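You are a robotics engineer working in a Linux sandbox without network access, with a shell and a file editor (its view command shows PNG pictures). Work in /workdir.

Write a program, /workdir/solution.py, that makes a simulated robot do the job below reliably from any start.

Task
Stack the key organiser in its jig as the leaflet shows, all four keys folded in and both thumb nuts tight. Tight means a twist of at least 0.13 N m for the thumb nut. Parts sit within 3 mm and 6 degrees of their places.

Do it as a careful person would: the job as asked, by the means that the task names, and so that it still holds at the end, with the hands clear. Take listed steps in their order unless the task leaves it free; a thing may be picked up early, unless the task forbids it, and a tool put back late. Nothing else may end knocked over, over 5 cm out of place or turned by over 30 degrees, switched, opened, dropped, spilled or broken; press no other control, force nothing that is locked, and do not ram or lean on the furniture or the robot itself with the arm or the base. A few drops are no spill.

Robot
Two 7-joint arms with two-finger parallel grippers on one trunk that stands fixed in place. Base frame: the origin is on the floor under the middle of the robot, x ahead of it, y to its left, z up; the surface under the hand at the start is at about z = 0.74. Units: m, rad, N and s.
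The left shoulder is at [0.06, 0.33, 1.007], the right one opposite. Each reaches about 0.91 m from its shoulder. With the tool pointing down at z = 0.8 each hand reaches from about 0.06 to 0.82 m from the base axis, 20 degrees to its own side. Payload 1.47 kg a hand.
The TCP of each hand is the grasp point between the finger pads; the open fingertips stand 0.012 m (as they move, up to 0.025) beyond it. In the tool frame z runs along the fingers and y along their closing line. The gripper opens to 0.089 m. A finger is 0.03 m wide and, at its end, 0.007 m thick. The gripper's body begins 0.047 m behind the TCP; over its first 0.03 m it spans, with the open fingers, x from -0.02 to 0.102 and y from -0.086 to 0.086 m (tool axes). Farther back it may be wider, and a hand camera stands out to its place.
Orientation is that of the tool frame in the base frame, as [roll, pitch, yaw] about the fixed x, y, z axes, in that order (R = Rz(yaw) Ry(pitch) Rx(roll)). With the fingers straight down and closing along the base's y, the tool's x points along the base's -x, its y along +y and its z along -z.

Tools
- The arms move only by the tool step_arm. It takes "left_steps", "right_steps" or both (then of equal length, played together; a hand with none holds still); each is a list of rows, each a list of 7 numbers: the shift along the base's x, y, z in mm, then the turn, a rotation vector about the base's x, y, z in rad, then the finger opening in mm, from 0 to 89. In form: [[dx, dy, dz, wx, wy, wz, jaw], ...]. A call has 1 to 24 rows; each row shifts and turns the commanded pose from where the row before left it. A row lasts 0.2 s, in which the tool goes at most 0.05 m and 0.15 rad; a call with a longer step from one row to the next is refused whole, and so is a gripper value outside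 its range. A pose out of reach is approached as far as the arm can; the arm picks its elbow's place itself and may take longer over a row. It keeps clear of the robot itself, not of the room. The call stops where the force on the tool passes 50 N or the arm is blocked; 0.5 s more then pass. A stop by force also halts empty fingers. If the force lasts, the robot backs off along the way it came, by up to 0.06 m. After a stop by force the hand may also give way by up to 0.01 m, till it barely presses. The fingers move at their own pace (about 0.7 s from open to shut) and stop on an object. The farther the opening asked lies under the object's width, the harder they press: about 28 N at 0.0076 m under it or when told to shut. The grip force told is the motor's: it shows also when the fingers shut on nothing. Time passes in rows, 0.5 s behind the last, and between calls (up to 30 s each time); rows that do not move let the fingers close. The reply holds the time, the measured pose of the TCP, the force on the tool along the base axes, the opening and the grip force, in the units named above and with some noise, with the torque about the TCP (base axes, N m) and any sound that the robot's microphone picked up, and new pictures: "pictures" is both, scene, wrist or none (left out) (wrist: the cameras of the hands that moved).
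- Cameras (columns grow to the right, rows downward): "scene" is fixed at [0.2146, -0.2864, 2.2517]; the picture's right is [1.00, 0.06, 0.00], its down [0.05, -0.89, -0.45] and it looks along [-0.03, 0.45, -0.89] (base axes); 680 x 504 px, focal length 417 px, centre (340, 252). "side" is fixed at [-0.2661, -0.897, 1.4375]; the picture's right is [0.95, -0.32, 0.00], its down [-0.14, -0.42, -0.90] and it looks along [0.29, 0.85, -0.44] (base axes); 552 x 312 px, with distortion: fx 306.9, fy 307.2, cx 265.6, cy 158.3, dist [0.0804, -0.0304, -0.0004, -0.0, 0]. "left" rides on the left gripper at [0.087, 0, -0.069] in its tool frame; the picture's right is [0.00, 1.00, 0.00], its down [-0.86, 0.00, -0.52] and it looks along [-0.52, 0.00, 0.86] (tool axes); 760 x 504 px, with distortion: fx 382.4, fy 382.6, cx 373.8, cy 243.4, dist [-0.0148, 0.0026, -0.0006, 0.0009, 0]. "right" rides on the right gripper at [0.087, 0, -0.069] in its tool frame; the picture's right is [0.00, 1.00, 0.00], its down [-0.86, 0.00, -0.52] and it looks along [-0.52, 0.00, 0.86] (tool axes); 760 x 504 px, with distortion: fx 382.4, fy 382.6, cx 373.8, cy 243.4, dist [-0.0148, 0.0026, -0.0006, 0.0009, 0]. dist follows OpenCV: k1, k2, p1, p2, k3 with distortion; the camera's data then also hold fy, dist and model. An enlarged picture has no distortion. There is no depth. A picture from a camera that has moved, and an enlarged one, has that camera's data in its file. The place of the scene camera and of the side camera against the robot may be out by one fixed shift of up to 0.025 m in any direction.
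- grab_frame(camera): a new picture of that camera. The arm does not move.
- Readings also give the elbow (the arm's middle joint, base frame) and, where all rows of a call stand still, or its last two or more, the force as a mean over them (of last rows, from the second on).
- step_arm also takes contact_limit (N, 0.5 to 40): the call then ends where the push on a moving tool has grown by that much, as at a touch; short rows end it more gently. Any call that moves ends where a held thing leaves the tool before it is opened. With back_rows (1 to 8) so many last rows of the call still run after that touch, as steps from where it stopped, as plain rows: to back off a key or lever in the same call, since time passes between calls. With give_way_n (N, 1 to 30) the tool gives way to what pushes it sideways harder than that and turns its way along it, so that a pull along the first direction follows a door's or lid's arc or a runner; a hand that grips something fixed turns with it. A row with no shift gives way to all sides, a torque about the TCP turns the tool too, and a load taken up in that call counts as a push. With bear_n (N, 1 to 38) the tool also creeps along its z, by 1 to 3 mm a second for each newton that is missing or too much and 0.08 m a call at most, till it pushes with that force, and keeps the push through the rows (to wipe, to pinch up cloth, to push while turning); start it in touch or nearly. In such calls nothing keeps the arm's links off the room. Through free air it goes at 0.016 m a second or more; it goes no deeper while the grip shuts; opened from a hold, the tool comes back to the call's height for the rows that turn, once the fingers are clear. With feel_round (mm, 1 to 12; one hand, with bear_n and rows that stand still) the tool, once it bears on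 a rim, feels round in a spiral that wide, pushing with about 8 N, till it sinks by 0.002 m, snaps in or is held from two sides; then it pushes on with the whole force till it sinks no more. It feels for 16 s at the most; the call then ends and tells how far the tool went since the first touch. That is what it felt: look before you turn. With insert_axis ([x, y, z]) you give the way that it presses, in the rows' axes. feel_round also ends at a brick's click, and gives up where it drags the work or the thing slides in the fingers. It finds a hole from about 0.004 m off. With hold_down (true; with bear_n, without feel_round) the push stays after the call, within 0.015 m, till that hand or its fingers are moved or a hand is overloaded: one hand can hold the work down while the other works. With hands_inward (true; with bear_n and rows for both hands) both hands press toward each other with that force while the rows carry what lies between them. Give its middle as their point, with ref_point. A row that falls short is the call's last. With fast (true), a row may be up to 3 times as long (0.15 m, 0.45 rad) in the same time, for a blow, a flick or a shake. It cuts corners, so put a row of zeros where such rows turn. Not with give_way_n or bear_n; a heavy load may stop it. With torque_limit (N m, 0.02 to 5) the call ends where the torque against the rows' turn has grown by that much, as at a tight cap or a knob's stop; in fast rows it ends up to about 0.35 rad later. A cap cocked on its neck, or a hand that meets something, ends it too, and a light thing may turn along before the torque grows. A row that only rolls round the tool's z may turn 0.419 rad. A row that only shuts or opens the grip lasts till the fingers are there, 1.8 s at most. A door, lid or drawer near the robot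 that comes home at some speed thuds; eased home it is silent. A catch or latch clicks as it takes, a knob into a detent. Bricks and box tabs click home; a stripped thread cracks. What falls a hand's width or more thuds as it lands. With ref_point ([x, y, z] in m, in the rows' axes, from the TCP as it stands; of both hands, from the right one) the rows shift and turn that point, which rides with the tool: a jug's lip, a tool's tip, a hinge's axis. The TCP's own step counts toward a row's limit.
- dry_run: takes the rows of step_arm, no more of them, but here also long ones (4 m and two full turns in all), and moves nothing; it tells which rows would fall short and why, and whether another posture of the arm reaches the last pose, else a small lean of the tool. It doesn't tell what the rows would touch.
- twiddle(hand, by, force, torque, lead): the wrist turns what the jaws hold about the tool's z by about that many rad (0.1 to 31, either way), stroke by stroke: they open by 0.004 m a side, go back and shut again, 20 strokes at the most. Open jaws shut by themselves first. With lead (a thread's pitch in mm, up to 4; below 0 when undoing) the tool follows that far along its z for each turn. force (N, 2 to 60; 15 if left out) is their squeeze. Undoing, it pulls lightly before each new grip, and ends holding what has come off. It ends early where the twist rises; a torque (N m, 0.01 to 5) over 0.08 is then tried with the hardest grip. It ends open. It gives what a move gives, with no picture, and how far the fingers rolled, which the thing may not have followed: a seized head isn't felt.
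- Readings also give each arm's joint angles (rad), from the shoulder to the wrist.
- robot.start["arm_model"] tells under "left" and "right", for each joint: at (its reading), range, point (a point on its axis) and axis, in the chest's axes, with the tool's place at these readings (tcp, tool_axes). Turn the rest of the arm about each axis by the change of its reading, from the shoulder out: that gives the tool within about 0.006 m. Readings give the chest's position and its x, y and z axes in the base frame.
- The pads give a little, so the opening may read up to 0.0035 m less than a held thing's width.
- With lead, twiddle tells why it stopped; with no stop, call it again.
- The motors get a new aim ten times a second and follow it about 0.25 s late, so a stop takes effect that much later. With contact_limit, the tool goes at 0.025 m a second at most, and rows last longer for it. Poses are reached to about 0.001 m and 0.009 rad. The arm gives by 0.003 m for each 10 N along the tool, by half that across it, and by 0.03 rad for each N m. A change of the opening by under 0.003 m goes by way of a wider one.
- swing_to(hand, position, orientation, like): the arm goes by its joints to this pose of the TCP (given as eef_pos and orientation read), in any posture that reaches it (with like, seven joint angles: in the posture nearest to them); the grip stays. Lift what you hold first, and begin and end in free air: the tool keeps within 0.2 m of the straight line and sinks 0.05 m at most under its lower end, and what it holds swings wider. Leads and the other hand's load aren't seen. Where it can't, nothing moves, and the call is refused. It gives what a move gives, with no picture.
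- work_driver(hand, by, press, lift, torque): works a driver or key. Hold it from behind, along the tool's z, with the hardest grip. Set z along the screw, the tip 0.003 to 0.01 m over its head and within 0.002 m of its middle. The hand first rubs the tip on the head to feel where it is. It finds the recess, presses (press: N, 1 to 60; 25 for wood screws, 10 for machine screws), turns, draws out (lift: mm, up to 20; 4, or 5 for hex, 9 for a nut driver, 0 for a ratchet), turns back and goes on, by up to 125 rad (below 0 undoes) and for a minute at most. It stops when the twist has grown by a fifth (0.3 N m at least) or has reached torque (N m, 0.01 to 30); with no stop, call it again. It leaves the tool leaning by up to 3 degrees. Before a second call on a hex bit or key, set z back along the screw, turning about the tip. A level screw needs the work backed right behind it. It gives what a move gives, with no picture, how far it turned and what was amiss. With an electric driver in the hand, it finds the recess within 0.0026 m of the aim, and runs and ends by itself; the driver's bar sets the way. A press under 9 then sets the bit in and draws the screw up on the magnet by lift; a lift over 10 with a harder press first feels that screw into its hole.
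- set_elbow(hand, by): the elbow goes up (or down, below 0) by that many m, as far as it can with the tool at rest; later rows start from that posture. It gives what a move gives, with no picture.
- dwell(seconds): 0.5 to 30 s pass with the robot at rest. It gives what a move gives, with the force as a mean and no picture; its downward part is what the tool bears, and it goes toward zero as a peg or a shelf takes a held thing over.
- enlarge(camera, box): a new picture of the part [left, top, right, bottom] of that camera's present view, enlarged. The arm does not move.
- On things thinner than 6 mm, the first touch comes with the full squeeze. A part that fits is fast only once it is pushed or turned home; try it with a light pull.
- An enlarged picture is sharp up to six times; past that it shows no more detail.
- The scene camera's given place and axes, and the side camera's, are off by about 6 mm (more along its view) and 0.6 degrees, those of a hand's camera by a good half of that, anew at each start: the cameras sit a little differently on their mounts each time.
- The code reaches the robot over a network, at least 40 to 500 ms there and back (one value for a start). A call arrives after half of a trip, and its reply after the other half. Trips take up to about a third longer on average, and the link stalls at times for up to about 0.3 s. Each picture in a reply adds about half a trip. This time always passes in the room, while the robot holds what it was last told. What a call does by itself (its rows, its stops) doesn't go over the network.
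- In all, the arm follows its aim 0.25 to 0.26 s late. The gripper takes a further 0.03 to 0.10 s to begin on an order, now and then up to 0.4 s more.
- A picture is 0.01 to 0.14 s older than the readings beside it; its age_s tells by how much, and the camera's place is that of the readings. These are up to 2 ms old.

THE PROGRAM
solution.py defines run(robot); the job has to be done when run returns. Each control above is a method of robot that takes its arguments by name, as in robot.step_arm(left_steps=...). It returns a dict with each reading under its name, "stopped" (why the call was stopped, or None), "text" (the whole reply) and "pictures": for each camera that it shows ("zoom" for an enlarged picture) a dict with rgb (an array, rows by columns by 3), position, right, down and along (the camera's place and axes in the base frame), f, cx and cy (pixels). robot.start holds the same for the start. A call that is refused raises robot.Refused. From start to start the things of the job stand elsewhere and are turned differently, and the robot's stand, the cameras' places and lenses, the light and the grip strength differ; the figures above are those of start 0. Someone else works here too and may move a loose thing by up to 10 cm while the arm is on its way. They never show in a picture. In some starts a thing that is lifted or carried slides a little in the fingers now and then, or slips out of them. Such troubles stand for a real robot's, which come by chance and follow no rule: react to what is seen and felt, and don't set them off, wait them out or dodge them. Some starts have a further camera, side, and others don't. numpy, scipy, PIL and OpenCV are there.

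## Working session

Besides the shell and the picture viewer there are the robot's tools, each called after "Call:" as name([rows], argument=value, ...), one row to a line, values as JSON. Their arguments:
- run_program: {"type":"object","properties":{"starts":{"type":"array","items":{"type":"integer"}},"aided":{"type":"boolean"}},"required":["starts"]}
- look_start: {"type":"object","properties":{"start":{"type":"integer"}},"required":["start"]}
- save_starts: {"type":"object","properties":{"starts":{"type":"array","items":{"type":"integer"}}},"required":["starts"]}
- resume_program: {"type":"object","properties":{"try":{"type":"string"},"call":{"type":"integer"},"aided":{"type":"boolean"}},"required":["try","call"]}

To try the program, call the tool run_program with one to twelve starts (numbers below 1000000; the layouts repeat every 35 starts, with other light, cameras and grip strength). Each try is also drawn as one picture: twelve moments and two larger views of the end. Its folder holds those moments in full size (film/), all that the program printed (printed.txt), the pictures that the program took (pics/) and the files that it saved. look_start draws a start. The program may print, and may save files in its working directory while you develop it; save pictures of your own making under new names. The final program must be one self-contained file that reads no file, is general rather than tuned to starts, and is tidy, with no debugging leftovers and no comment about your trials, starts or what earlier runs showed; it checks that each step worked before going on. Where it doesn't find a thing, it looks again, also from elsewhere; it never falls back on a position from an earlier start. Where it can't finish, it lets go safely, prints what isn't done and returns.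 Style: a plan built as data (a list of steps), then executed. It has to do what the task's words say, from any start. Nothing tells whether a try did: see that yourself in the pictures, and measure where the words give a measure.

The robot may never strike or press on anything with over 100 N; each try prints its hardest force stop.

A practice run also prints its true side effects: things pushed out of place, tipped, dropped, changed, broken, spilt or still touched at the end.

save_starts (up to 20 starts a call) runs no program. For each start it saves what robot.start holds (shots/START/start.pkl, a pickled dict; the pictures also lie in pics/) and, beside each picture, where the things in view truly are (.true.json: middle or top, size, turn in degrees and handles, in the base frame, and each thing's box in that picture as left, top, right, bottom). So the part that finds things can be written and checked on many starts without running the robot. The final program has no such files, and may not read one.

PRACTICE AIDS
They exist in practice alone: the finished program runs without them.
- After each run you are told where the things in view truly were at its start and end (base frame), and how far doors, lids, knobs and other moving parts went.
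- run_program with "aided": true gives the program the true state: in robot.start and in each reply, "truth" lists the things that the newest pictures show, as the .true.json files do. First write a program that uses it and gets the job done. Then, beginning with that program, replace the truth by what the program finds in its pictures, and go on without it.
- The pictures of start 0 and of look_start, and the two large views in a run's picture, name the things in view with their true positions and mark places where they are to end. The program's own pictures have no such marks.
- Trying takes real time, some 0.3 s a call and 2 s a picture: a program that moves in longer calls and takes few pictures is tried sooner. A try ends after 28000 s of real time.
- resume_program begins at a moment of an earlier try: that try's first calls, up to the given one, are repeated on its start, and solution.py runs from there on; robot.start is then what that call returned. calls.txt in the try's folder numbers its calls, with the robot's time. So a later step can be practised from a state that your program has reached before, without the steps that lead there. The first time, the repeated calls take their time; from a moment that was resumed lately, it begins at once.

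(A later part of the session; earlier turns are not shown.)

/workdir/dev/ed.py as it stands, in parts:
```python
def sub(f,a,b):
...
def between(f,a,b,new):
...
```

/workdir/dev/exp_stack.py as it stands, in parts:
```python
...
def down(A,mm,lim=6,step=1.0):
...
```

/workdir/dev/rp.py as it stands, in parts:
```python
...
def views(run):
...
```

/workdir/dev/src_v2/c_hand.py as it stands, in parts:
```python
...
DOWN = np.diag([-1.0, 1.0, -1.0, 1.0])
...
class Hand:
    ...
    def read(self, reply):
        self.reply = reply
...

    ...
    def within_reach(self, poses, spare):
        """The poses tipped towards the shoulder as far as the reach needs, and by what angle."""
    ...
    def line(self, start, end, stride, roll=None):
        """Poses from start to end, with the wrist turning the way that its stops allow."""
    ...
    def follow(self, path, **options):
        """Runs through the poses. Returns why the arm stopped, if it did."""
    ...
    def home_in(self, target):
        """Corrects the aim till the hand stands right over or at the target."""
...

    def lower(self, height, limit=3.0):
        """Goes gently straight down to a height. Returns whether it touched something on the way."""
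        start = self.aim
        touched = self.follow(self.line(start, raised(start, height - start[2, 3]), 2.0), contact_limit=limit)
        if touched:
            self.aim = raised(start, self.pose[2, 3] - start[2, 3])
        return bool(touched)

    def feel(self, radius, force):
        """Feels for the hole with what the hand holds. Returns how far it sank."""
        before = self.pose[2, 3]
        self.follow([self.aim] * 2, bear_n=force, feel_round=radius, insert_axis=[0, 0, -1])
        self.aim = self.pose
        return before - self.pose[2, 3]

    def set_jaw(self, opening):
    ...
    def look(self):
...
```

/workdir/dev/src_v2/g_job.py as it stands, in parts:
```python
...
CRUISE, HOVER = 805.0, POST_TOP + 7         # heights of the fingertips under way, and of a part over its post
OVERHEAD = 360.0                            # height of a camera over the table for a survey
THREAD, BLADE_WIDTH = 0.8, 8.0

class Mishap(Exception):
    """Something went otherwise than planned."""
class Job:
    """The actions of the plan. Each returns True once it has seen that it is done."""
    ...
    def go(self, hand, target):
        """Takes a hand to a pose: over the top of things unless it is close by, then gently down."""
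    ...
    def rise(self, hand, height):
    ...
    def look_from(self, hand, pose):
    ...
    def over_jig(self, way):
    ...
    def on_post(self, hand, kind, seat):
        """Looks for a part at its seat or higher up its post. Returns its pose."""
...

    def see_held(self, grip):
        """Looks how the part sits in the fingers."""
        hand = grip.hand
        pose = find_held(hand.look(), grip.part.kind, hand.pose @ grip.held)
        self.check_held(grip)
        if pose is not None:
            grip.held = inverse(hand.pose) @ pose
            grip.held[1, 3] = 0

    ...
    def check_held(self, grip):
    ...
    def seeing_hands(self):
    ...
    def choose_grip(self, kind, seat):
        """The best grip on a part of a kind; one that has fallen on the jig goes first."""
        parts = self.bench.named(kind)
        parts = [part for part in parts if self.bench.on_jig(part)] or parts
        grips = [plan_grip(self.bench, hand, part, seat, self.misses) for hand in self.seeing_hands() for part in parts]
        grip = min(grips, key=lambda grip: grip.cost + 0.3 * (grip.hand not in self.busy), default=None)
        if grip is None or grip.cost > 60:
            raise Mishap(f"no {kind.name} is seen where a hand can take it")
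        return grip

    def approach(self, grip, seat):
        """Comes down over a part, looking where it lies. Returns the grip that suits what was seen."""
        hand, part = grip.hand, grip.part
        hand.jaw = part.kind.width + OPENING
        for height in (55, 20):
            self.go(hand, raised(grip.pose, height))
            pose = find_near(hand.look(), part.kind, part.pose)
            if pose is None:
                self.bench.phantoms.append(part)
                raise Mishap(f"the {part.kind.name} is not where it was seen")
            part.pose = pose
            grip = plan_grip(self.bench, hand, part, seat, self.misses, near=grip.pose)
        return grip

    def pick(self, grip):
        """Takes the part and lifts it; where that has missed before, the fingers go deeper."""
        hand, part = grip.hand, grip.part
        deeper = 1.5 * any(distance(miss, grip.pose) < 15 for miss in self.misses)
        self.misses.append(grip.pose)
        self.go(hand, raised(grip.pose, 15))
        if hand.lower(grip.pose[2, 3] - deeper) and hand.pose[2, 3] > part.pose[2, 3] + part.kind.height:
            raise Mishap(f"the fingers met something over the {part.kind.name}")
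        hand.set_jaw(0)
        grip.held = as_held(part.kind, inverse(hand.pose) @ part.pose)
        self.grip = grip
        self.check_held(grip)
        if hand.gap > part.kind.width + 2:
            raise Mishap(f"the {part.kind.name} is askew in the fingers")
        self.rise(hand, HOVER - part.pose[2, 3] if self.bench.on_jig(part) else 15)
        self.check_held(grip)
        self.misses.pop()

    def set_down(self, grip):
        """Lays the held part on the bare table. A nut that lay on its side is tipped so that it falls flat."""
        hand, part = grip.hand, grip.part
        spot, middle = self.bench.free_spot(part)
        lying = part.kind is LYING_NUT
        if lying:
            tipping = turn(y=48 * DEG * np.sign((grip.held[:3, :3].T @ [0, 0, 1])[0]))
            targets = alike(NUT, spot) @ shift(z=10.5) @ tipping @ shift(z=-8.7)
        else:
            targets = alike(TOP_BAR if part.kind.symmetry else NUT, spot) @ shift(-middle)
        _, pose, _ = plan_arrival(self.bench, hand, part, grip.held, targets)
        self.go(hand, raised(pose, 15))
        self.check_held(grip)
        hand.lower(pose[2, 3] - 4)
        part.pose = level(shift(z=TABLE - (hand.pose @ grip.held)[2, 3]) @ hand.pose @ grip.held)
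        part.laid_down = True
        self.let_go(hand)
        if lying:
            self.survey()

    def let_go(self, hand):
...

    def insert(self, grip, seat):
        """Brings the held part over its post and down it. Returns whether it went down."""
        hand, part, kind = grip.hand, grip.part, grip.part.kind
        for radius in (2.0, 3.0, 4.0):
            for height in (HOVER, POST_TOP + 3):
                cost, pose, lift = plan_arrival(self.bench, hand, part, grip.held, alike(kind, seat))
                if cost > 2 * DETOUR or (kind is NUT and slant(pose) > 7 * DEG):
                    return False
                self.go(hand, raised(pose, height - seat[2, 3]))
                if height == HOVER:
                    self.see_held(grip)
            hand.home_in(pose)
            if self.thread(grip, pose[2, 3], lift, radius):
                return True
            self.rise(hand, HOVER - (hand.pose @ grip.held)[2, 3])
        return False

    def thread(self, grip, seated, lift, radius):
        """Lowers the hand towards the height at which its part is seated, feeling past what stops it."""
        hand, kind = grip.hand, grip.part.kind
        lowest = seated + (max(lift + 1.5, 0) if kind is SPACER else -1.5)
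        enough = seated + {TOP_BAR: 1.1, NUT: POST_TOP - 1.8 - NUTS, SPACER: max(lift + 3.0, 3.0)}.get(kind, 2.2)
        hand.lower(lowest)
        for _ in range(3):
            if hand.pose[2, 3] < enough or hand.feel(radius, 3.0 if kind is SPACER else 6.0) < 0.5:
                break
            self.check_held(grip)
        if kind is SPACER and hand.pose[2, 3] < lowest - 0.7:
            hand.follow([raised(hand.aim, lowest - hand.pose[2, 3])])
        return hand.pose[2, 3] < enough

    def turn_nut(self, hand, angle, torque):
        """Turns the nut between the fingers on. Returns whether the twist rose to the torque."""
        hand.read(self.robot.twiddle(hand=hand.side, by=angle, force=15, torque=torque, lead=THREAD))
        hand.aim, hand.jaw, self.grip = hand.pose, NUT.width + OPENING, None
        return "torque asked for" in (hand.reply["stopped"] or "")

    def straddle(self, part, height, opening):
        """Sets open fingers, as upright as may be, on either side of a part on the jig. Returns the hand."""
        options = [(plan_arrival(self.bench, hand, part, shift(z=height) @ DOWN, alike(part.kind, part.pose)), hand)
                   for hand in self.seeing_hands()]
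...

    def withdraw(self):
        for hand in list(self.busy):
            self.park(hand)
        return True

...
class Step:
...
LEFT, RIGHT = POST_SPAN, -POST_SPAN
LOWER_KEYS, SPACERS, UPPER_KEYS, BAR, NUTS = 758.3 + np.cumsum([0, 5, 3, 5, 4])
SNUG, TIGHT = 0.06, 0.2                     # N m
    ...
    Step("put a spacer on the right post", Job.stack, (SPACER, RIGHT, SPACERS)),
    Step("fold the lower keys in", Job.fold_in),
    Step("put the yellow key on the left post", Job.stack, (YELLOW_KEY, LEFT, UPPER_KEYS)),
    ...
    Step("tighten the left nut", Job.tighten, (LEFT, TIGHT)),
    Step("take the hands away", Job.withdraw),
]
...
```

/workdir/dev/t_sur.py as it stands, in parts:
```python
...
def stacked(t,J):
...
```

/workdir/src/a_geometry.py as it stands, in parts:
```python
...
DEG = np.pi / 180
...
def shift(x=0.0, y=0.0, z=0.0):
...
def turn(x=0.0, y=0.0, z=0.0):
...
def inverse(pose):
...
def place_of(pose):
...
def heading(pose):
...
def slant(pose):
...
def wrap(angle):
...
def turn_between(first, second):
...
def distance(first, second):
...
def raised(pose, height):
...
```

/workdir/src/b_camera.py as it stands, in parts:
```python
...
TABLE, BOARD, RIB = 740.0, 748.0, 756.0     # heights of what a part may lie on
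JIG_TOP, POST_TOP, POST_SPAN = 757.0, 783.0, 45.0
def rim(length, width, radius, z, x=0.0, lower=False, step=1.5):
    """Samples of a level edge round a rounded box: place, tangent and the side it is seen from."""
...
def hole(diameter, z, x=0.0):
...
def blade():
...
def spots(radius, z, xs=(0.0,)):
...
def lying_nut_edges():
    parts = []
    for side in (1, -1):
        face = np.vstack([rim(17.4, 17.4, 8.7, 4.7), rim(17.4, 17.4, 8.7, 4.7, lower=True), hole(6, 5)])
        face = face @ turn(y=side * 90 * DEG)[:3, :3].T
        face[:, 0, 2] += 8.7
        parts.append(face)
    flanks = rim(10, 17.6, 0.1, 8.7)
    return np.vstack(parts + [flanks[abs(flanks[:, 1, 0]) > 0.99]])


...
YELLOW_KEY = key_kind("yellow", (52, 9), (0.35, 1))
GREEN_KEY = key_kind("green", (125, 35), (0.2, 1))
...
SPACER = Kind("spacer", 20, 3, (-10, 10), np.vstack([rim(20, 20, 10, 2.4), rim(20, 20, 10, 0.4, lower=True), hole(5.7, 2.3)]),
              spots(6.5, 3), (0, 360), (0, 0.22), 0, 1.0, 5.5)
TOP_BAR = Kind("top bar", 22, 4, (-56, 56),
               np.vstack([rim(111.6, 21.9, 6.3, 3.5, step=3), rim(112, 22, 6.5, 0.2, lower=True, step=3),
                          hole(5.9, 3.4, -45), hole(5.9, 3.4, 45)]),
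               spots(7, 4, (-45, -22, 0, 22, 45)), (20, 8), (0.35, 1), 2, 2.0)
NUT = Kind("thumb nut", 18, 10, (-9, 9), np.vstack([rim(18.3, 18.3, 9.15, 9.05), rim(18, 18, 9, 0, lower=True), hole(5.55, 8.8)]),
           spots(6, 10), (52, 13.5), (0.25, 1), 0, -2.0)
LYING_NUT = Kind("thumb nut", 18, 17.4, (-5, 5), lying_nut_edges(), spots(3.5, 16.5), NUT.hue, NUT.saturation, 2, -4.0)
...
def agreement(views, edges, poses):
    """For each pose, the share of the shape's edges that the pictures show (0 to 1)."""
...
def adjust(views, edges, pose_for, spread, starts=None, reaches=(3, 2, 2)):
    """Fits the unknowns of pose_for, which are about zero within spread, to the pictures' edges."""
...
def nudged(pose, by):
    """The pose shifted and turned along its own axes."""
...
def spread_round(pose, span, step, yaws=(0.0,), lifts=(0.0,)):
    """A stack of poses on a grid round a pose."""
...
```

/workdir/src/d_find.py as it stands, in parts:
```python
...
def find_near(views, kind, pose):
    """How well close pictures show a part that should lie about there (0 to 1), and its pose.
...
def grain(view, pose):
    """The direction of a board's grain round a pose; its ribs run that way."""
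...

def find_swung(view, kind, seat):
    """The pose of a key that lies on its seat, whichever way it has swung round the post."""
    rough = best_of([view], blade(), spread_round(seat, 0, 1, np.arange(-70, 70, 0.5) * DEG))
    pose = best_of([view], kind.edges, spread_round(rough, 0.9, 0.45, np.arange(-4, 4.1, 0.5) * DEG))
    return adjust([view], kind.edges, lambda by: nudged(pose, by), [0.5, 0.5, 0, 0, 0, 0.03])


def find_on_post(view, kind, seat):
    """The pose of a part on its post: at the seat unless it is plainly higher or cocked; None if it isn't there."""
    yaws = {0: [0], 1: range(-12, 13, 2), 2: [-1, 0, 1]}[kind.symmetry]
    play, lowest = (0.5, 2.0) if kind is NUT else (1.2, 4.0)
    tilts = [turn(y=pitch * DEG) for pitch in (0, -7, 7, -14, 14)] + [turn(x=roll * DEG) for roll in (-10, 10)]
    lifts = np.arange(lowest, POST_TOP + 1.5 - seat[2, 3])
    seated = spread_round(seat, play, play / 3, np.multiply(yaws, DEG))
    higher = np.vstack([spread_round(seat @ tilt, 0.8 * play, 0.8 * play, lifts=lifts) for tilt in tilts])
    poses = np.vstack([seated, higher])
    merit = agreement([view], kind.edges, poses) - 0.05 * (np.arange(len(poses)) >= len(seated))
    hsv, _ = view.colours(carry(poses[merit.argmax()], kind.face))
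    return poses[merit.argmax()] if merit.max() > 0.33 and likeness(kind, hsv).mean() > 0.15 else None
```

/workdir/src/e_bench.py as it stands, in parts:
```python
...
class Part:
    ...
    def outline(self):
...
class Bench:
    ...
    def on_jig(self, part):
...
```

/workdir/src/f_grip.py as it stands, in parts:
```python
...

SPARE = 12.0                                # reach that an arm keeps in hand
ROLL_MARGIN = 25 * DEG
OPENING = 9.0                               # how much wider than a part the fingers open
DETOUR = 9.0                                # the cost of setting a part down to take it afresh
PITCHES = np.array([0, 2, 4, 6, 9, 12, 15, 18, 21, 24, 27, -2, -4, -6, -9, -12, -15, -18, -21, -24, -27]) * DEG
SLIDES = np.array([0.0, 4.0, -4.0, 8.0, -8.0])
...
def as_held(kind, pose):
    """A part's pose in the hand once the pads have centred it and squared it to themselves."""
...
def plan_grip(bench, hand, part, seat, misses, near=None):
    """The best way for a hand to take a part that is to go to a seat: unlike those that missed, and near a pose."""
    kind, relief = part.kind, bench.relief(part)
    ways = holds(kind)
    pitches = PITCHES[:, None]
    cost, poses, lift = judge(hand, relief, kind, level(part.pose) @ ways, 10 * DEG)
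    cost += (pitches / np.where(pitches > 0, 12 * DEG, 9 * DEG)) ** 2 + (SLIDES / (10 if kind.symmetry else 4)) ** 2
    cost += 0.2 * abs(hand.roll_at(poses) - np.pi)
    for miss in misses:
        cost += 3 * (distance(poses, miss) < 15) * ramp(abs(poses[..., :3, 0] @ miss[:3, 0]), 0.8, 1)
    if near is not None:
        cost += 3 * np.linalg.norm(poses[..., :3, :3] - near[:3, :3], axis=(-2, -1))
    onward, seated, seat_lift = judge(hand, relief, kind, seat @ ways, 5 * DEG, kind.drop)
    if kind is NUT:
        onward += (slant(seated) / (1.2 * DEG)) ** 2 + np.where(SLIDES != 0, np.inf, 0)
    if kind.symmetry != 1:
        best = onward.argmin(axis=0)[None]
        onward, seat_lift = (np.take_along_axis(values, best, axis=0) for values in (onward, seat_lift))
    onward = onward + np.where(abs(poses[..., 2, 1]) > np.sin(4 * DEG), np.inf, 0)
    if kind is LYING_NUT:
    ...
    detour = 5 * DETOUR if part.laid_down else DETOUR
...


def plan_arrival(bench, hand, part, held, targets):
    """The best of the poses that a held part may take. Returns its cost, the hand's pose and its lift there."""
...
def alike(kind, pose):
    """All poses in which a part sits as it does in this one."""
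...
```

View /workdir/dev/v.png

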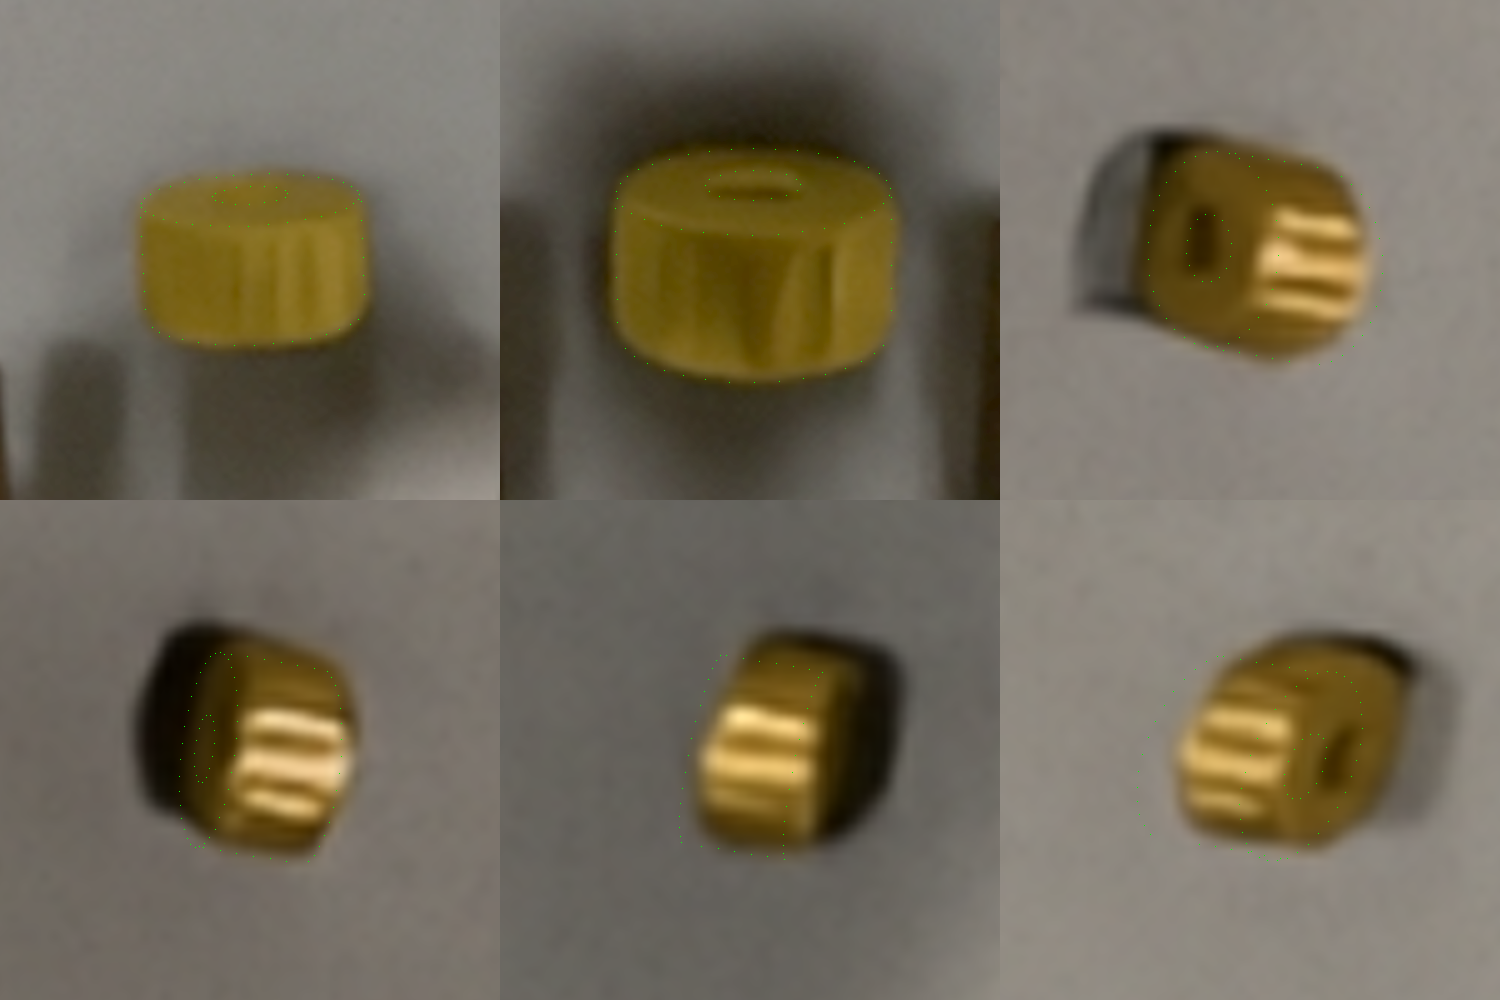

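```bash
cd /workdir; cat > /tmp/e4.py <<'E'
import sys; sys.path.insert(0,'/workdir/dev')
from ed import *
sub('b_camera.py','''        face = np.vstack([rim(17.4, 17.4, 8.7, 4.7), rim(17.4, 17.4, 8.7, 4.7, lower=True), hole(6, 5)])''','''        face = np.vstack([rim(18, 18, 9, 4.7), rim(18, 18, 9, 4.7, lower=True), hole(6, 4.5)])''')
sub('b_camera.py','flanks = rim(10, 17.6, 0.1, 8.7)','flanks = rim(10, 18.2, 0.1, 8.7)')
sub('b_camera.py','''spots(6.5, 3), (0, 360), (0, 0.22), 0, 1.0, 5.5)''','''spots(6.5, 3), (0, 360), (0, 0.22), 0, 1.3, 5.5)''')
# hand
between('c_hand.py','    def lower(','    def feel(','''    def lower(self, height, limit=3.0):
        """Goes gently straight down to a height. Returns whether it touched something on the way."""
        for _ in range(3):
            start, drop = self.aim, self.pose[2, 3] - height
            if drop < 0.5:
                break
            if self.follow(self.line(start, raised(start, -drop), 2.0), contact_limit=limit):
                self.aim = raised(start, self.pose[2, 3] - start[2, 3])
                return True
        return False

''')
# grip
sub('f_grip.py','SPARE = 12.0 ','SPARE = 6.0  ')
sub('f_grip.py','''    for miss in misses:''','''    closing = poses[..., :3, 1]
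    cost += (closing @ part.pose[:3, 2] / (8 * DEG)) ** 2
    if kind is SPACER and abs(part.pose[2, 3] - RIB) < 1 and not bench.on_jig(part):
        cost += (closing @ part.pose[:3, 0] / (13 * DEG)) ** 4             # across its rib, whose ends stick out
    for miss in misses:''')
sub('f_grip.py','''        onward += (slant(seated) / (1.2 * DEG)) ** 2 + np.where(SLIDES != 0, np.inf, 0)
''','''        onward += (slant(seated) / (15 * DEG)) ** 2
''')
# job
between('g_job.py','    def approach(','    def set_down(','''    def approach(self, grip, seat):
        """Comes down over a part, looking how it lies. Returns the grip that suits what was seen."""
        hand, part = grip.hand, grip.part
        hand.jaw, views = part.kind.width + OPENING, []
        for height in (55, 20):
            self.go(hand, raised(grip.pose, height))
            views.append(hand.look())
            kinds = (NUT, LYING_NUT) if part.kind.name == NUT.name else (part.kind,)
            (merit, pose), kind = max(((find_near(views, kind, part.pose), kind) for kind in kinds), key=lambda fit: fit[0][0])
            if merit < 0.42:
                self.bench.phantoms.append(part)
                raise Mishap(f"the {part.kind.name} is not where it was seen")
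            part.kind, part.pose = kind, pose
            if kind is SPACER:
                part.pose = pose @ turn(z=grain(views[0], pose) - heading(pose))
            grip = plan_grip(self.bench, hand, part, seat, self.misses, near=grip.pose if height == 20 else None)
        return grip

    def pick(self, grip):
        """Takes the part and lifts it. On flat ground, or where it has missed before, the fingers go deeper."""
        hand, part = grip.hand, grip.part
        if grip.cost > HOPELESS:
            self.bench.phantoms.append(part)
            raise Mishap(f"there is no room for the fingers at the {part.kind.name}")
        grounded = part.kind is SPACER and part.pose[2, 3] < RIB - 1
        deeper = 1.5 * (grounded or any(distance(miss, grip.pose) < 15 for miss in self.misses))
        self.misses.append(grip.pose)
        self.go(hand, raised(grip.pose, 15))
        if hand.lower(grip.pose[2, 3] - deeper) and hand.pose[2, 3] > part.pose[2, 3] + part.kind.height + 4 * slant(grip.pose) / (15 * DEG):
            raise Mishap(f"the fingers met something over the {part.kind.name}")
        hand.set_jaw(0)
        grip.held = as_held(part.kind, inverse(hand.pose) @ part.pose)
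        self.grip = grip
        self.check_held(grip)
        if hand.gap > part.kind.width + 2:
            raise Mishap(f"the {part.kind.name} is askew in the fingers")
        self.rise(hand, HOVER - part.pose[2, 3] if self.bench.on_jig(part) else 15)
        self.check_held(grip)
        self.misses.pop()

''')
sub('g_job.py','''part.pose[2, 3] + part.kind.height + 4 * slant(grip.pose) / (15 * DEG):''','''part.outline()[:, 2].max() + 1:''')
sub('g_job.py','''grip.cost > 60:''','''grip.cost > HOPELESS:''')
sub('f_grip.py','''PITCHES = ''','''HOPELESS = 60.0                             # the cost of a grip that isn't worth trying
PITCHES = ''')
between('g_job.py','    def insert(','    def withdraw(','''    def insert(self, grip, seat):
        """Brings the held part over its post and down it. Returns whether it went down."""
        hand, part, kind = grip.hand, grip.part, grip.part.kind
        for radius in (2.0, 3.0, 4.0):
            for height in (HOVER, POST_TOP + 3):
                cost, pose, lift = plan_arrival(self.bench, hand, part, grip.held, alike(kind, seat))
                if cost > 2 * DETOUR or lift > kind.drop + 1:
                    return False
                self.go(hand, raised(pose, height - seat[2, 3]))
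                if height == HOVER:
                    self.see_held(grip)
            hand.home_in(pose)
            if self.thread(grip, pose[2, 3], lift, radius):
                return True
            self.rise(hand, HOVER - (hand.pose @ grip.held)[2, 3])
        return False

    def thread(self, grip, seated, lift, radius):
        """Lowers the hand towards the height at which its part is seated, feeling past what stops it."""
        hand, kind = grip.hand, grip.part.kind
        lowest = seated + (max(lift + 1.5, 0) if kind is SPACER else -1.5)
        enough = seated + {NUT: POST_TOP - 1.5 - NUTS, SPACER: max(lift, 0) + 3}.get(kind, 3.0)
        hand.lower(lowest)
        for _ in range(3):
            if hand.pose[2, 3] < enough or hand.feel(radius, 3.0 if kind is SPACER else 6.0) < 0.5:
                break
            self.check_held(grip)
        if kind is SPACER and hand.pose[2, 3] < lowest - 0.7:
            hand.follow([raised(hand.aim, lowest - hand.pose[2, 3])])
        if kind is TOP_BAR and hand.pose[2, 3] < enough:
            self.jog(hand, seated)
        return hand.pose[2, 3] < enough

    def jog(self, hand, seated):
        """Gets the bar past the step in the posts by tapping to each side; rubbing would drag the keys."""
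        middle = raised(hand.aim, 1.5)
        for way in np.arange(6) * 137 * DEG:
            if hand.pose[2, 3] < seated + 1.1:
                break
            hand.follow([raised(hand.aim, 1.5), shift(0.8 * np.cos(way), 0.8 * np.sin(way)) @ middle])
            hand.lower(seated - 1.5)

    def straddle(self, part, height):
        """Sets open fingers, as upright as may be, on either side of a part on its post. Returns the hand."""
        ways = alike(TOP_BAR if part.kind.symmetry else NUT, part.pose)
        options = [(plan_arrival(self.bench, hand, part, shift(z=height) @ DOWN, ways), hand) for hand in self.seeing_hands()]
        (_, pose, _), hand = min(options, key=lambda option: option[0][0] + 0.5 * (option[1] not in self.busy))
        hand.jaw = part.kind.width + OPENING
        if distance(hand.aim, pose) > 8 or np.linalg.norm(turn_between(hand.aim, pose)) > 0.25:
            self.go(hand, raised(pose, HOVER + 10 - pose[2, 3]))
        self.go(hand, raised(pose, 1))
        hand.home_in(pose)
        hand.lower(pose[2, 3])
        return hand

    def screw(self, nut, torque):
        """Turns a nut that is on its post down till the twist rises to the torque. Returns whether it is at its seat."""
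        seat = nut.pose
        for _ in range(10):
            hand = self.straddle(nut, 4.0)          # centred anew each time, or the loose stack is rocked
            hand.read(self.robot.twiddle(hand=hand.side, by=8, force=15, torque=torque, lead=THREAD))
            hand.aim, stopped = hand.pose, hand.reply["stopped"]
            if stopped and "torque asked for" not in stopped:
                raise Mishap(stopped)
            if stopped:
                break
        self.let_go(hand)
        return bool(stopped) and distance(self.on_post(hand, NUT, seat), seat) < 2.5

    # ------------------------------------------------ the steps

    def seat(self, post, height):
        return self.bench.jig @ shift(post, 0, height - TABLE) @ turn(z=np.pi * (post > 0))

    def stack(self, kind, post, height):
        """Puts a part on its post, unless it has fallen there; a nut is run down."""
        seat = self.seat(post, height)
        grip = self.approach(self.choose_grip(kind, seat), seat)
        hand, part = grip.hand, grip.part
        askew = min(np.linalg.norm(turn_between(part.pose, pose)) for pose in alike(kind, seat))
        pose = find_on_post(hand.look(), kind, seat) if distance(part.pose, seat) < 10 and askew < 0.2 else None
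        if pose is None or not (kind is NUT or distance(pose, seat) < 2):
            self.pick(grip)
            if not (grip.direct and self.insert(grip, seat)):
                self.set_down(grip)
                return False
            self.let_go(hand)
            pose = self.on_post(hand, kind, seat)
        part.pose = seat if kind is NUT else pose
        if not (self.screw(part, SNUG) if kind is NUT else distance(pose, seat) < 2):
            print(f"The {kind.name} has not gone down to its seat.")
            return False
        self.bench.loose.remove(part)
        self.bench.stacked.append(part)
        self.wanted.remove(kind)
        return True

    def fold_in(self, height):
        """Looks whether the keys at a height lie in line with the bars; one that doesn't is turned by its head."""
        hand, pose = min(itertools.product(self.seeing_hands(), (self.over_jig(0), self.over_jig(np.pi))),
                         key=lambda way: way[0].within_reach(way[1], SPARE)[1] + 0.1 * (way[0] not in self.busy))
        view = self.look_from(hand, pose)
        folded = True
        for post in (LEFT, RIGHT):
            seat = self.seat(post, height)
            key = min(self.bench.stacked, key=lambda part: distance(part.pose, seat))
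            key.pose = find_swung(view, key.kind, seat)
            swing = wrap(heading(key.pose) - heading(seat))
            if abs(swing) > 2.5 * DEG:
                self.swing_back(key, swing)
                folded = False
        return folded

    def swing_back(self, key, swing):
        hand = self.straddle(key, 2.0)
        hand.set_jaw(key.kind.width - 4)
        axle = shift(*place_of(key.pose))
        lifted = raised(hand.aim, 0.8)
        hand.follow([lifted] + [axle @ turn(z=-swing * share) @ inverse(axle) @ lifted for share in np.linspace(0.1, 1, 10)])
        self.let_go(hand)

    def tighten(self, post):
        seat = self.seat(post, NUTS)
        return self.screw(min(self.bench.stacked, key=lambda part: distance(part.pose, seat)), TIGHT)

''')
sub('g_job.py','THREAD, BLADE_WIDTH = 0.8, 8.0','THREAD = 0.8')
between('g_job.py','    Step("fold the lower keys in"','    Step("take the hands away"','''    Step("fold the lower keys in", Job.fold_in, (LOWER_KEYS,)),
    Step("put the yellow key on the left post", Job.stack, (YELLOW_KEY, LEFT, UPPER_KEYS)),
    Step("put the green key on the right post", Job.stack, (GREEN_KEY, RIGHT, UPPER_KEYS)),
    Step("fold the upper keys in", Job.fold_in, (UPPER_KEYS,)),
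    Step("put the top bar on both posts", Job.stack, (TOP_BAR, 0.0, BAR)),
    Step("run a nut down the left post", Job.stack, (NUT, LEFT, NUTS)),
    Step("run a nut down the right post", Job.stack, (NUT, RIGHT, NUTS)),
    Step("tighten the right nut", Job.tighten, (RIGHT,)),
    Step("tighten the left nut", Job.tighten, (LEFT,)),
''')
E
python3 /tmp/e4.py; python3 dev/build.py; cat dev/t_real.py dev/t_plan.py
```

```text
1383 lines
import sys; runs=sys.argv[1:]; sys.argv[1:]=['0']
exec(open('t_plan.py').read().split('for n in map')[0])
ims=[]
for run in runs:
    V,J=views(run); job=Job(FakeRobot,ALL); b=job.bench=Bench(J); S=stations(V); b.map_ground(S); b.find_parts(S,ALL); out=[]
    im=hmap(b.relief().heights); ims.append(im); print(run,'leaflet',place_of(inverse(J)@spot_leaflet(S,J)),' '.join(f'{p.kind.name[:3]}{place_of(p.pose).round().astype(int)}' for p in b.loose))
    for h in job.hands: h.lens.grey=1 if any(v.side==h.side for v in S) else None
    for st in PLAN:
        if st.action is not Job.stack: continue
        kind,post,z=st.arguments; seat=job.seat(post,z); s=kind.name[:2]+':'
        for k in range(3):
            try: g=job.choose_grip(kind,seat)
            except Mishap as m: s+='FAIL'; break
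            s+=short(g); job.busy=[g.hand]; g.hand.aim=g.pose; part=g.part
            if g.direct:
                c,p,lf_=plan_arrival(b,g.hand,part,g.held,alike(kind,seat)); tilt=slant(p@g.held)/DEG
                s+=(f'[c{c:.0f}]' if c>4 else '')+(f'[t{tilt:.0f}]' if tilt>1.5 else '')+(f'[b{g.part.kind.height-g.held[2,3]:.1f}]' if g.part.kind.height-g.held[2,3]<2.9 else ''); part.pose=seat; b.loose.remove(part); b.stacked.append(part); break
            spot,mid=b.free_spot(part); part.pose=spot@shift(-mid); s+='>'; part.laid_down=True
            if part.kind is LYING_NUT: part.kind=NUT
        out.append(s)
    print('   ',' '.join(out),flush=True)
mont(ims,2,w=750,h=500)
from rp import *
from truth import things
import re
JIG={6:(680,115),20:(680,65),22:(730,15),26:(730,15),27:(730,115),31:(506,456),32:(730,115)}
def bench_of(n):
    T=things(n); bb=[t for t in T if t['name']=='bottom bar']
    J=shift(*(np.array(bb[0]['centre'][:2])*1000 if bb else JIG[n]),740)@turn(z=(135 if n==31 else 90)*DEG)
    b=Bench(J); b.bare[:,YS>205]=False
    def box(c,yaw,size,top):
        g=level_grid(inverse(shift(*c)@turn(z=yaw))@J,XS,YS,740); m=(abs(g[...,0])<size[0]/2)&(abs(g[...,1])<size[1]/2); b.ground[m]=np.maximum(b.ground[m],top); b.bare[m]=False; return g,m
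    for t in T:
        c=[t['centre'][0]*1000,t['centre'][1]*1000,0]
        if t['name']=='ribbed beech board': box(c,t['yaw']*DEG,(130,190),748)
        if t['name']=='leaflet':
            Lf=shift(*c)@turn(z=heading(J)+wrap(2*(t['yaw']*DEG-heading(J)))/2)@shift(0,96); g=level_grid(inverse(Lf)@J,XS,YS,740)
            b.ground=np.maximum(b.ground,740+np.minimum((5-g[...,1])*1.376,270)*(abs(g[...,0])<215))
        if t['name'] in KIND:
            P=tpose(t); k=KIND[t['name']]
            if t['tilt']>45: k=LYING_NUT; P=shift(*c[:2],740)
            b.loose.append(Part(k,P))
    box([*carry(J,[[-350,-85,0]])[0][:2],0],heading(J),(90,115),910); box([*carry(J,[[-440,75,0]])[0][:2],0],heading(J),(110,110),910)
    if not any(t['name']=='leaflet' for t in T): b.ground=np.maximum(b.ground,740+np.minimum((-92-YS)*1.376,270)*(abs(XS[:,None]-33)<215))
    return b,any(t['name']=='leaflet' for t in T)
def short(g):
    g.held=as_held(g.part.kind,inverse(g.pose)@g.part.pose); G=inverse(g.held); p=np.arcsin(np.clip(G[2,0],-1,1))/DEG
    return f"{g.hand.side[0].upper()}{p:.0f}"+(f"/{abs(np.arcsin(g.pose[2,1]))/DEG:.0f}" if abs(g.pose[2,1])>0.02 else '')+(f"x{g.held[0,3]:.0f}" if abs(g.held[0,3])>2.5 else '')+(f"({g.cost-(0 if g.direct else DETOUR):.0f})" if g.cost-(0 if g.direct else DETOUR)>4 else '')
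for n in map(int,sys.argv[1:]) if sys.argv[1:] else range(35):
    job=Job(FakeRobot,ALL); job.bench,lf=bench_of(n); b=job.bench; out=[]
    for h in job.hands: h.lens.grey=1 if (n!=31 or h.side=='left') else None
    for st in PLAN:
        if st.action is not Job.stack: continue
        kind,post,z=st.arguments; seat=job.seat(post,z); s=kind.name[:2]+':'
        for k in range(3):
            try: g=job.choose_grip(kind,seat)
            except Mishap as m: s+='FAIL'; break
            s+=short(g); job.busy=[g.hand]; g.hand.aim=g.pose; part=g.part
            if g.direct:
                c,p,lf_=plan_arrival(b,g.hand,part,g.held,alike(kind,seat)); tilt=slant(p@g.held)/DEG
                s+=(f'[c{c:.0f}]' if c>4 else '')+(f'[t{tilt:.0f}]' if tilt>1.5 else '')+(f'[d{lf_:.0f}]' if lf_>2 else '')+(f'[b{g.part.kind.height-g.held[2,3]:.1f}]' if g.part.kind.height-g.held[2,3]<2.9 else ''); part.pose=seat; b.loose.remove(part); b.stacked.append(part); break
            spot,mid=b.free_spot(part); part.pose=spot@shift(-mid); s+='>'; part.laid_down=True
            if part.kind is LYING_NUT: part.kind=NUT
        out.append(s)
    print(n,' '.join(out),flush=True)
```

```bash
cd /workdir; cat > /tmp/e5.py <<'E'
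import sys; sys.path.insert(0,'/workdir/dev')
from ed import *
sub('g_job.py','near=grip.pose if height == 20 else None','near=grip.pose')
sub('b_camera.py','(52, 13.5), (0.25, 1), 0, -2.0)','(52, 13.5), (0.25, 1), 0, -2.0, 4.0)')
between('g_job.py','        hand, part = grip.hand, grip.part\n        askew = min(','            self.pick(grip)\n            if not (grip','''        hand, part = grip.hand, grip.part
        pose = self.already_on(hand, part, seat)
        if pose is None:
''')
sub('g_job.py','''    def see_held(self, grip):''','''    def already_on(self, hand, part, seat):
        """The pose of a part under the hand if it is where it belongs. A nut on its post is never pulled at."""
        if np.linalg.norm((part.pose - seat)[:2, 3]) > 6:
            return None
        if part.kind is NUT:
            return seat
        pose = find_on_post(hand.look(), part.kind, seat) if slant(part.pose) < 0.2 and part.kind is not LYING_NUT else None
        return pose if pose is not None and distance(pose, seat) < 2 else None

    def see_held(self, grip):''')
sub('g_job.py','''            key.pose = find_swung(view, key.kind, seat)
''','''            key.pose = find_swung(view, key.kind, seat)
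            if agreement([view], key.kind.edges, key.pose) < 0.3:
                raise Mishap(f"the {key.kind.name} is not seen on its post")
''')
between('d_find.py','def find_swung(','def find_on_post(','''def find_swung(view, kind, seat):
    """The pose of a key that lies on its seat, whichever way it has swung round the post."""
    poses = spread_round(seat, 0.8, 0.8, np.arange(-100, 100, 0.5) * DEG)
    pose = poses[np.argmax(agreement([view], blade(), poses) + agreement([view], kind.edges, poses))]
    return adjust([view], kind.edges, lambda by: nudged(pose, by), [0.5, 0.5, 0, 0, 0, 0.03])


''')
E
python3 /tmp/e5.py; cd dev; (python3 t_plan.py $(seq 0 17) > /tmp/a.txt 2>&1 & python3 t_plan.py $(seq 18 34) > /tmp/b.txt 2>&1; wait); cat /tmp/a.txt /tmp/b.txt
```

```text
0 re:L0 bl:L0 sp:R9[d2] sp:R4 ye:L0 gr:L0 to:R6 th:L0 th:L6
1 re:L2 bl:L9 sp:R2 sp:R0 ye:L2 gr:L9 to:R0 th:R2 th:L6
2 re:L0 bl:L0 sp:L0 sp:L0 ye:L0 gr:L0 to:L4 th:L0 th:R-9
3 re:L0 bl:L0 sp:L9 sp:R6 ye:L0 gr:L0 to:R15x-3[t2] th:L0 th:L2
4 re:L0 bl:L0 sp:L4 sp:R4 ye:L0 gr:L0 to:R6 th:L0 th:L6
5 re:L2 bl:L9 sp:R2 sp:R0 ye:R6 gr:L9 to:R0 th:R2 th:L9x-8(5)
6 re:L0 bl:L0 sp:L9 sp:R4 ye:L0 gr:L0 to:R18/2(5) th:L0 th:L21>L0
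7 re:L2 bl:L9 sp:R2 sp:R0 ye:R4 gr:L9 to:R0 th:R2 th:R0x-4
8 re:L2 bl:L21x-8(6) sp:R12[d3] sp:R6 ye:L2 gr:L18x4 to:R15x5 th:L4 th:R13
9 re:L0 bl:L0 sp:L9 sp:R4 ye:L0 gr:L0 to:R6 th:L0 th:L4
10 re:L0 bl:L-2 sp:R6 sp:R-6 ye:L0 gr:L-2 to:R4 th:R4 th:R6
11 re:L2 bl:L9 sp:R2 sp:R0 ye:L2 gr:L9 to:R0 th:R2 th:R0
12 re:L0 bl:L2 sp:L19/1[d2] sp:R12[t2] ye:L0 gr:L2 to:R20/5(11)>L0 th:L0 th:L4
13 re:L0 bl:L0 sp:R9[d2] sp:R4 ye:L0 gr:L0 to:R6 th:L0 th:R-18(11)
14 re:L-2 bl:L9 sp:R2 sp:R0 ye:R6 gr:L9 to:R0 th:R2 th:R6x-4
15 re:L0 bl:L0 sp:L0 sp:L0 ye:L0 gr:L0 to:L0 th:L0 th:L0
16 re:L0 bl:L0 sp:L6 sp:L13[d3] ye:L0 gr:L-2 to:R4>L0 th:L0 th:R21(9)
17 re:L0 bl:L0 sp:L4 sp:R6 ye:L0 gr:L0 to:R15x-7(4)[t2] th:L0 th:L4
18 re:L0 bl:L-2 sp:L9 sp:R0 ye:L0 gr:L4 to:R4 th:L0 th:L4
19 re:L2 bl:L9 sp:R2 sp:R0 ye:R6 gr:L9 to:R0 th:R2 th:R2
20 re:L0 bl:L0 sp:R9[d2] sp:R4 ye:L0 gr:L0 to:R6 th:L0 th:L0
21 re:L0 bl:L0 sp:R9[d2] sp:R4 ye:L0 gr:L0 to:R6 th:L0 th:L0
22 re:L2 bl:L6>R4[t2] sp:R12[d3] sp:R6 ye:L2 gr:L11x4(6)[c5][t4] to:R15x5 th:L4 th:R4
23 re:L2 bl:L9 sp:R4 sp:R0 ye:L2 gr:L9 to:R0 th:R2 th:R4x-8(4)
24 re:L2 bl:L9x-4(4) sp:R2 sp:R0 ye:L2 gr:L9 to:R0 th:R2 th:R0
25 re:L0 bl:L-2 sp:L2 sp:R0 ye:L0 gr:L-2 to:R4 th:L0 th:R6
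26 re:L2 bl:L21x-8(5) sp:R12[d3] sp:R6 ye:L2 gr:L18x4 to:R15 th:L6 th:FAIL
27 re:L0 bl:L-2 sp:L4 sp:L6 ye:L0 gr:L-2 to:L22/1x5(5) th:L0 th:R15
28 re:L0 bl:L0 sp:R9[d2] sp:R4 ye:L0 gr:L0 to:R6 th:L0x4 th:R-9
29 re:L2 bl:L9 sp:R2 sp:R0 ye:L2 gr:L9 to:R0 th:R2 th:R0
30 re:L0 bl:L0 sp:R9[d2] sp:R4 ye:L0 gr:L0 to:R6 th:L0 th:L-10
31 re:L0 bl:L0 sp:L0 sp:L0 ye:L0 gr:L0 to:L0 th:L4x-4 th:FAIL
32 re:L0 bl:L4 sp:L4 sp:L13[d3] ye:L0 gr:L2 to:L29/2(8) th:L4 th:R-15(5)
33 re:L0 bl:L0 sp:R9[d2] sp:R4 ye:L0 gr:L0 to:R6 th:L0 th:R-4
34 re:L0 bl:L0 sp:L0 sp:L4 ye:L0 gr:L0 to:L-9x-4 th:L0 th:L0
```

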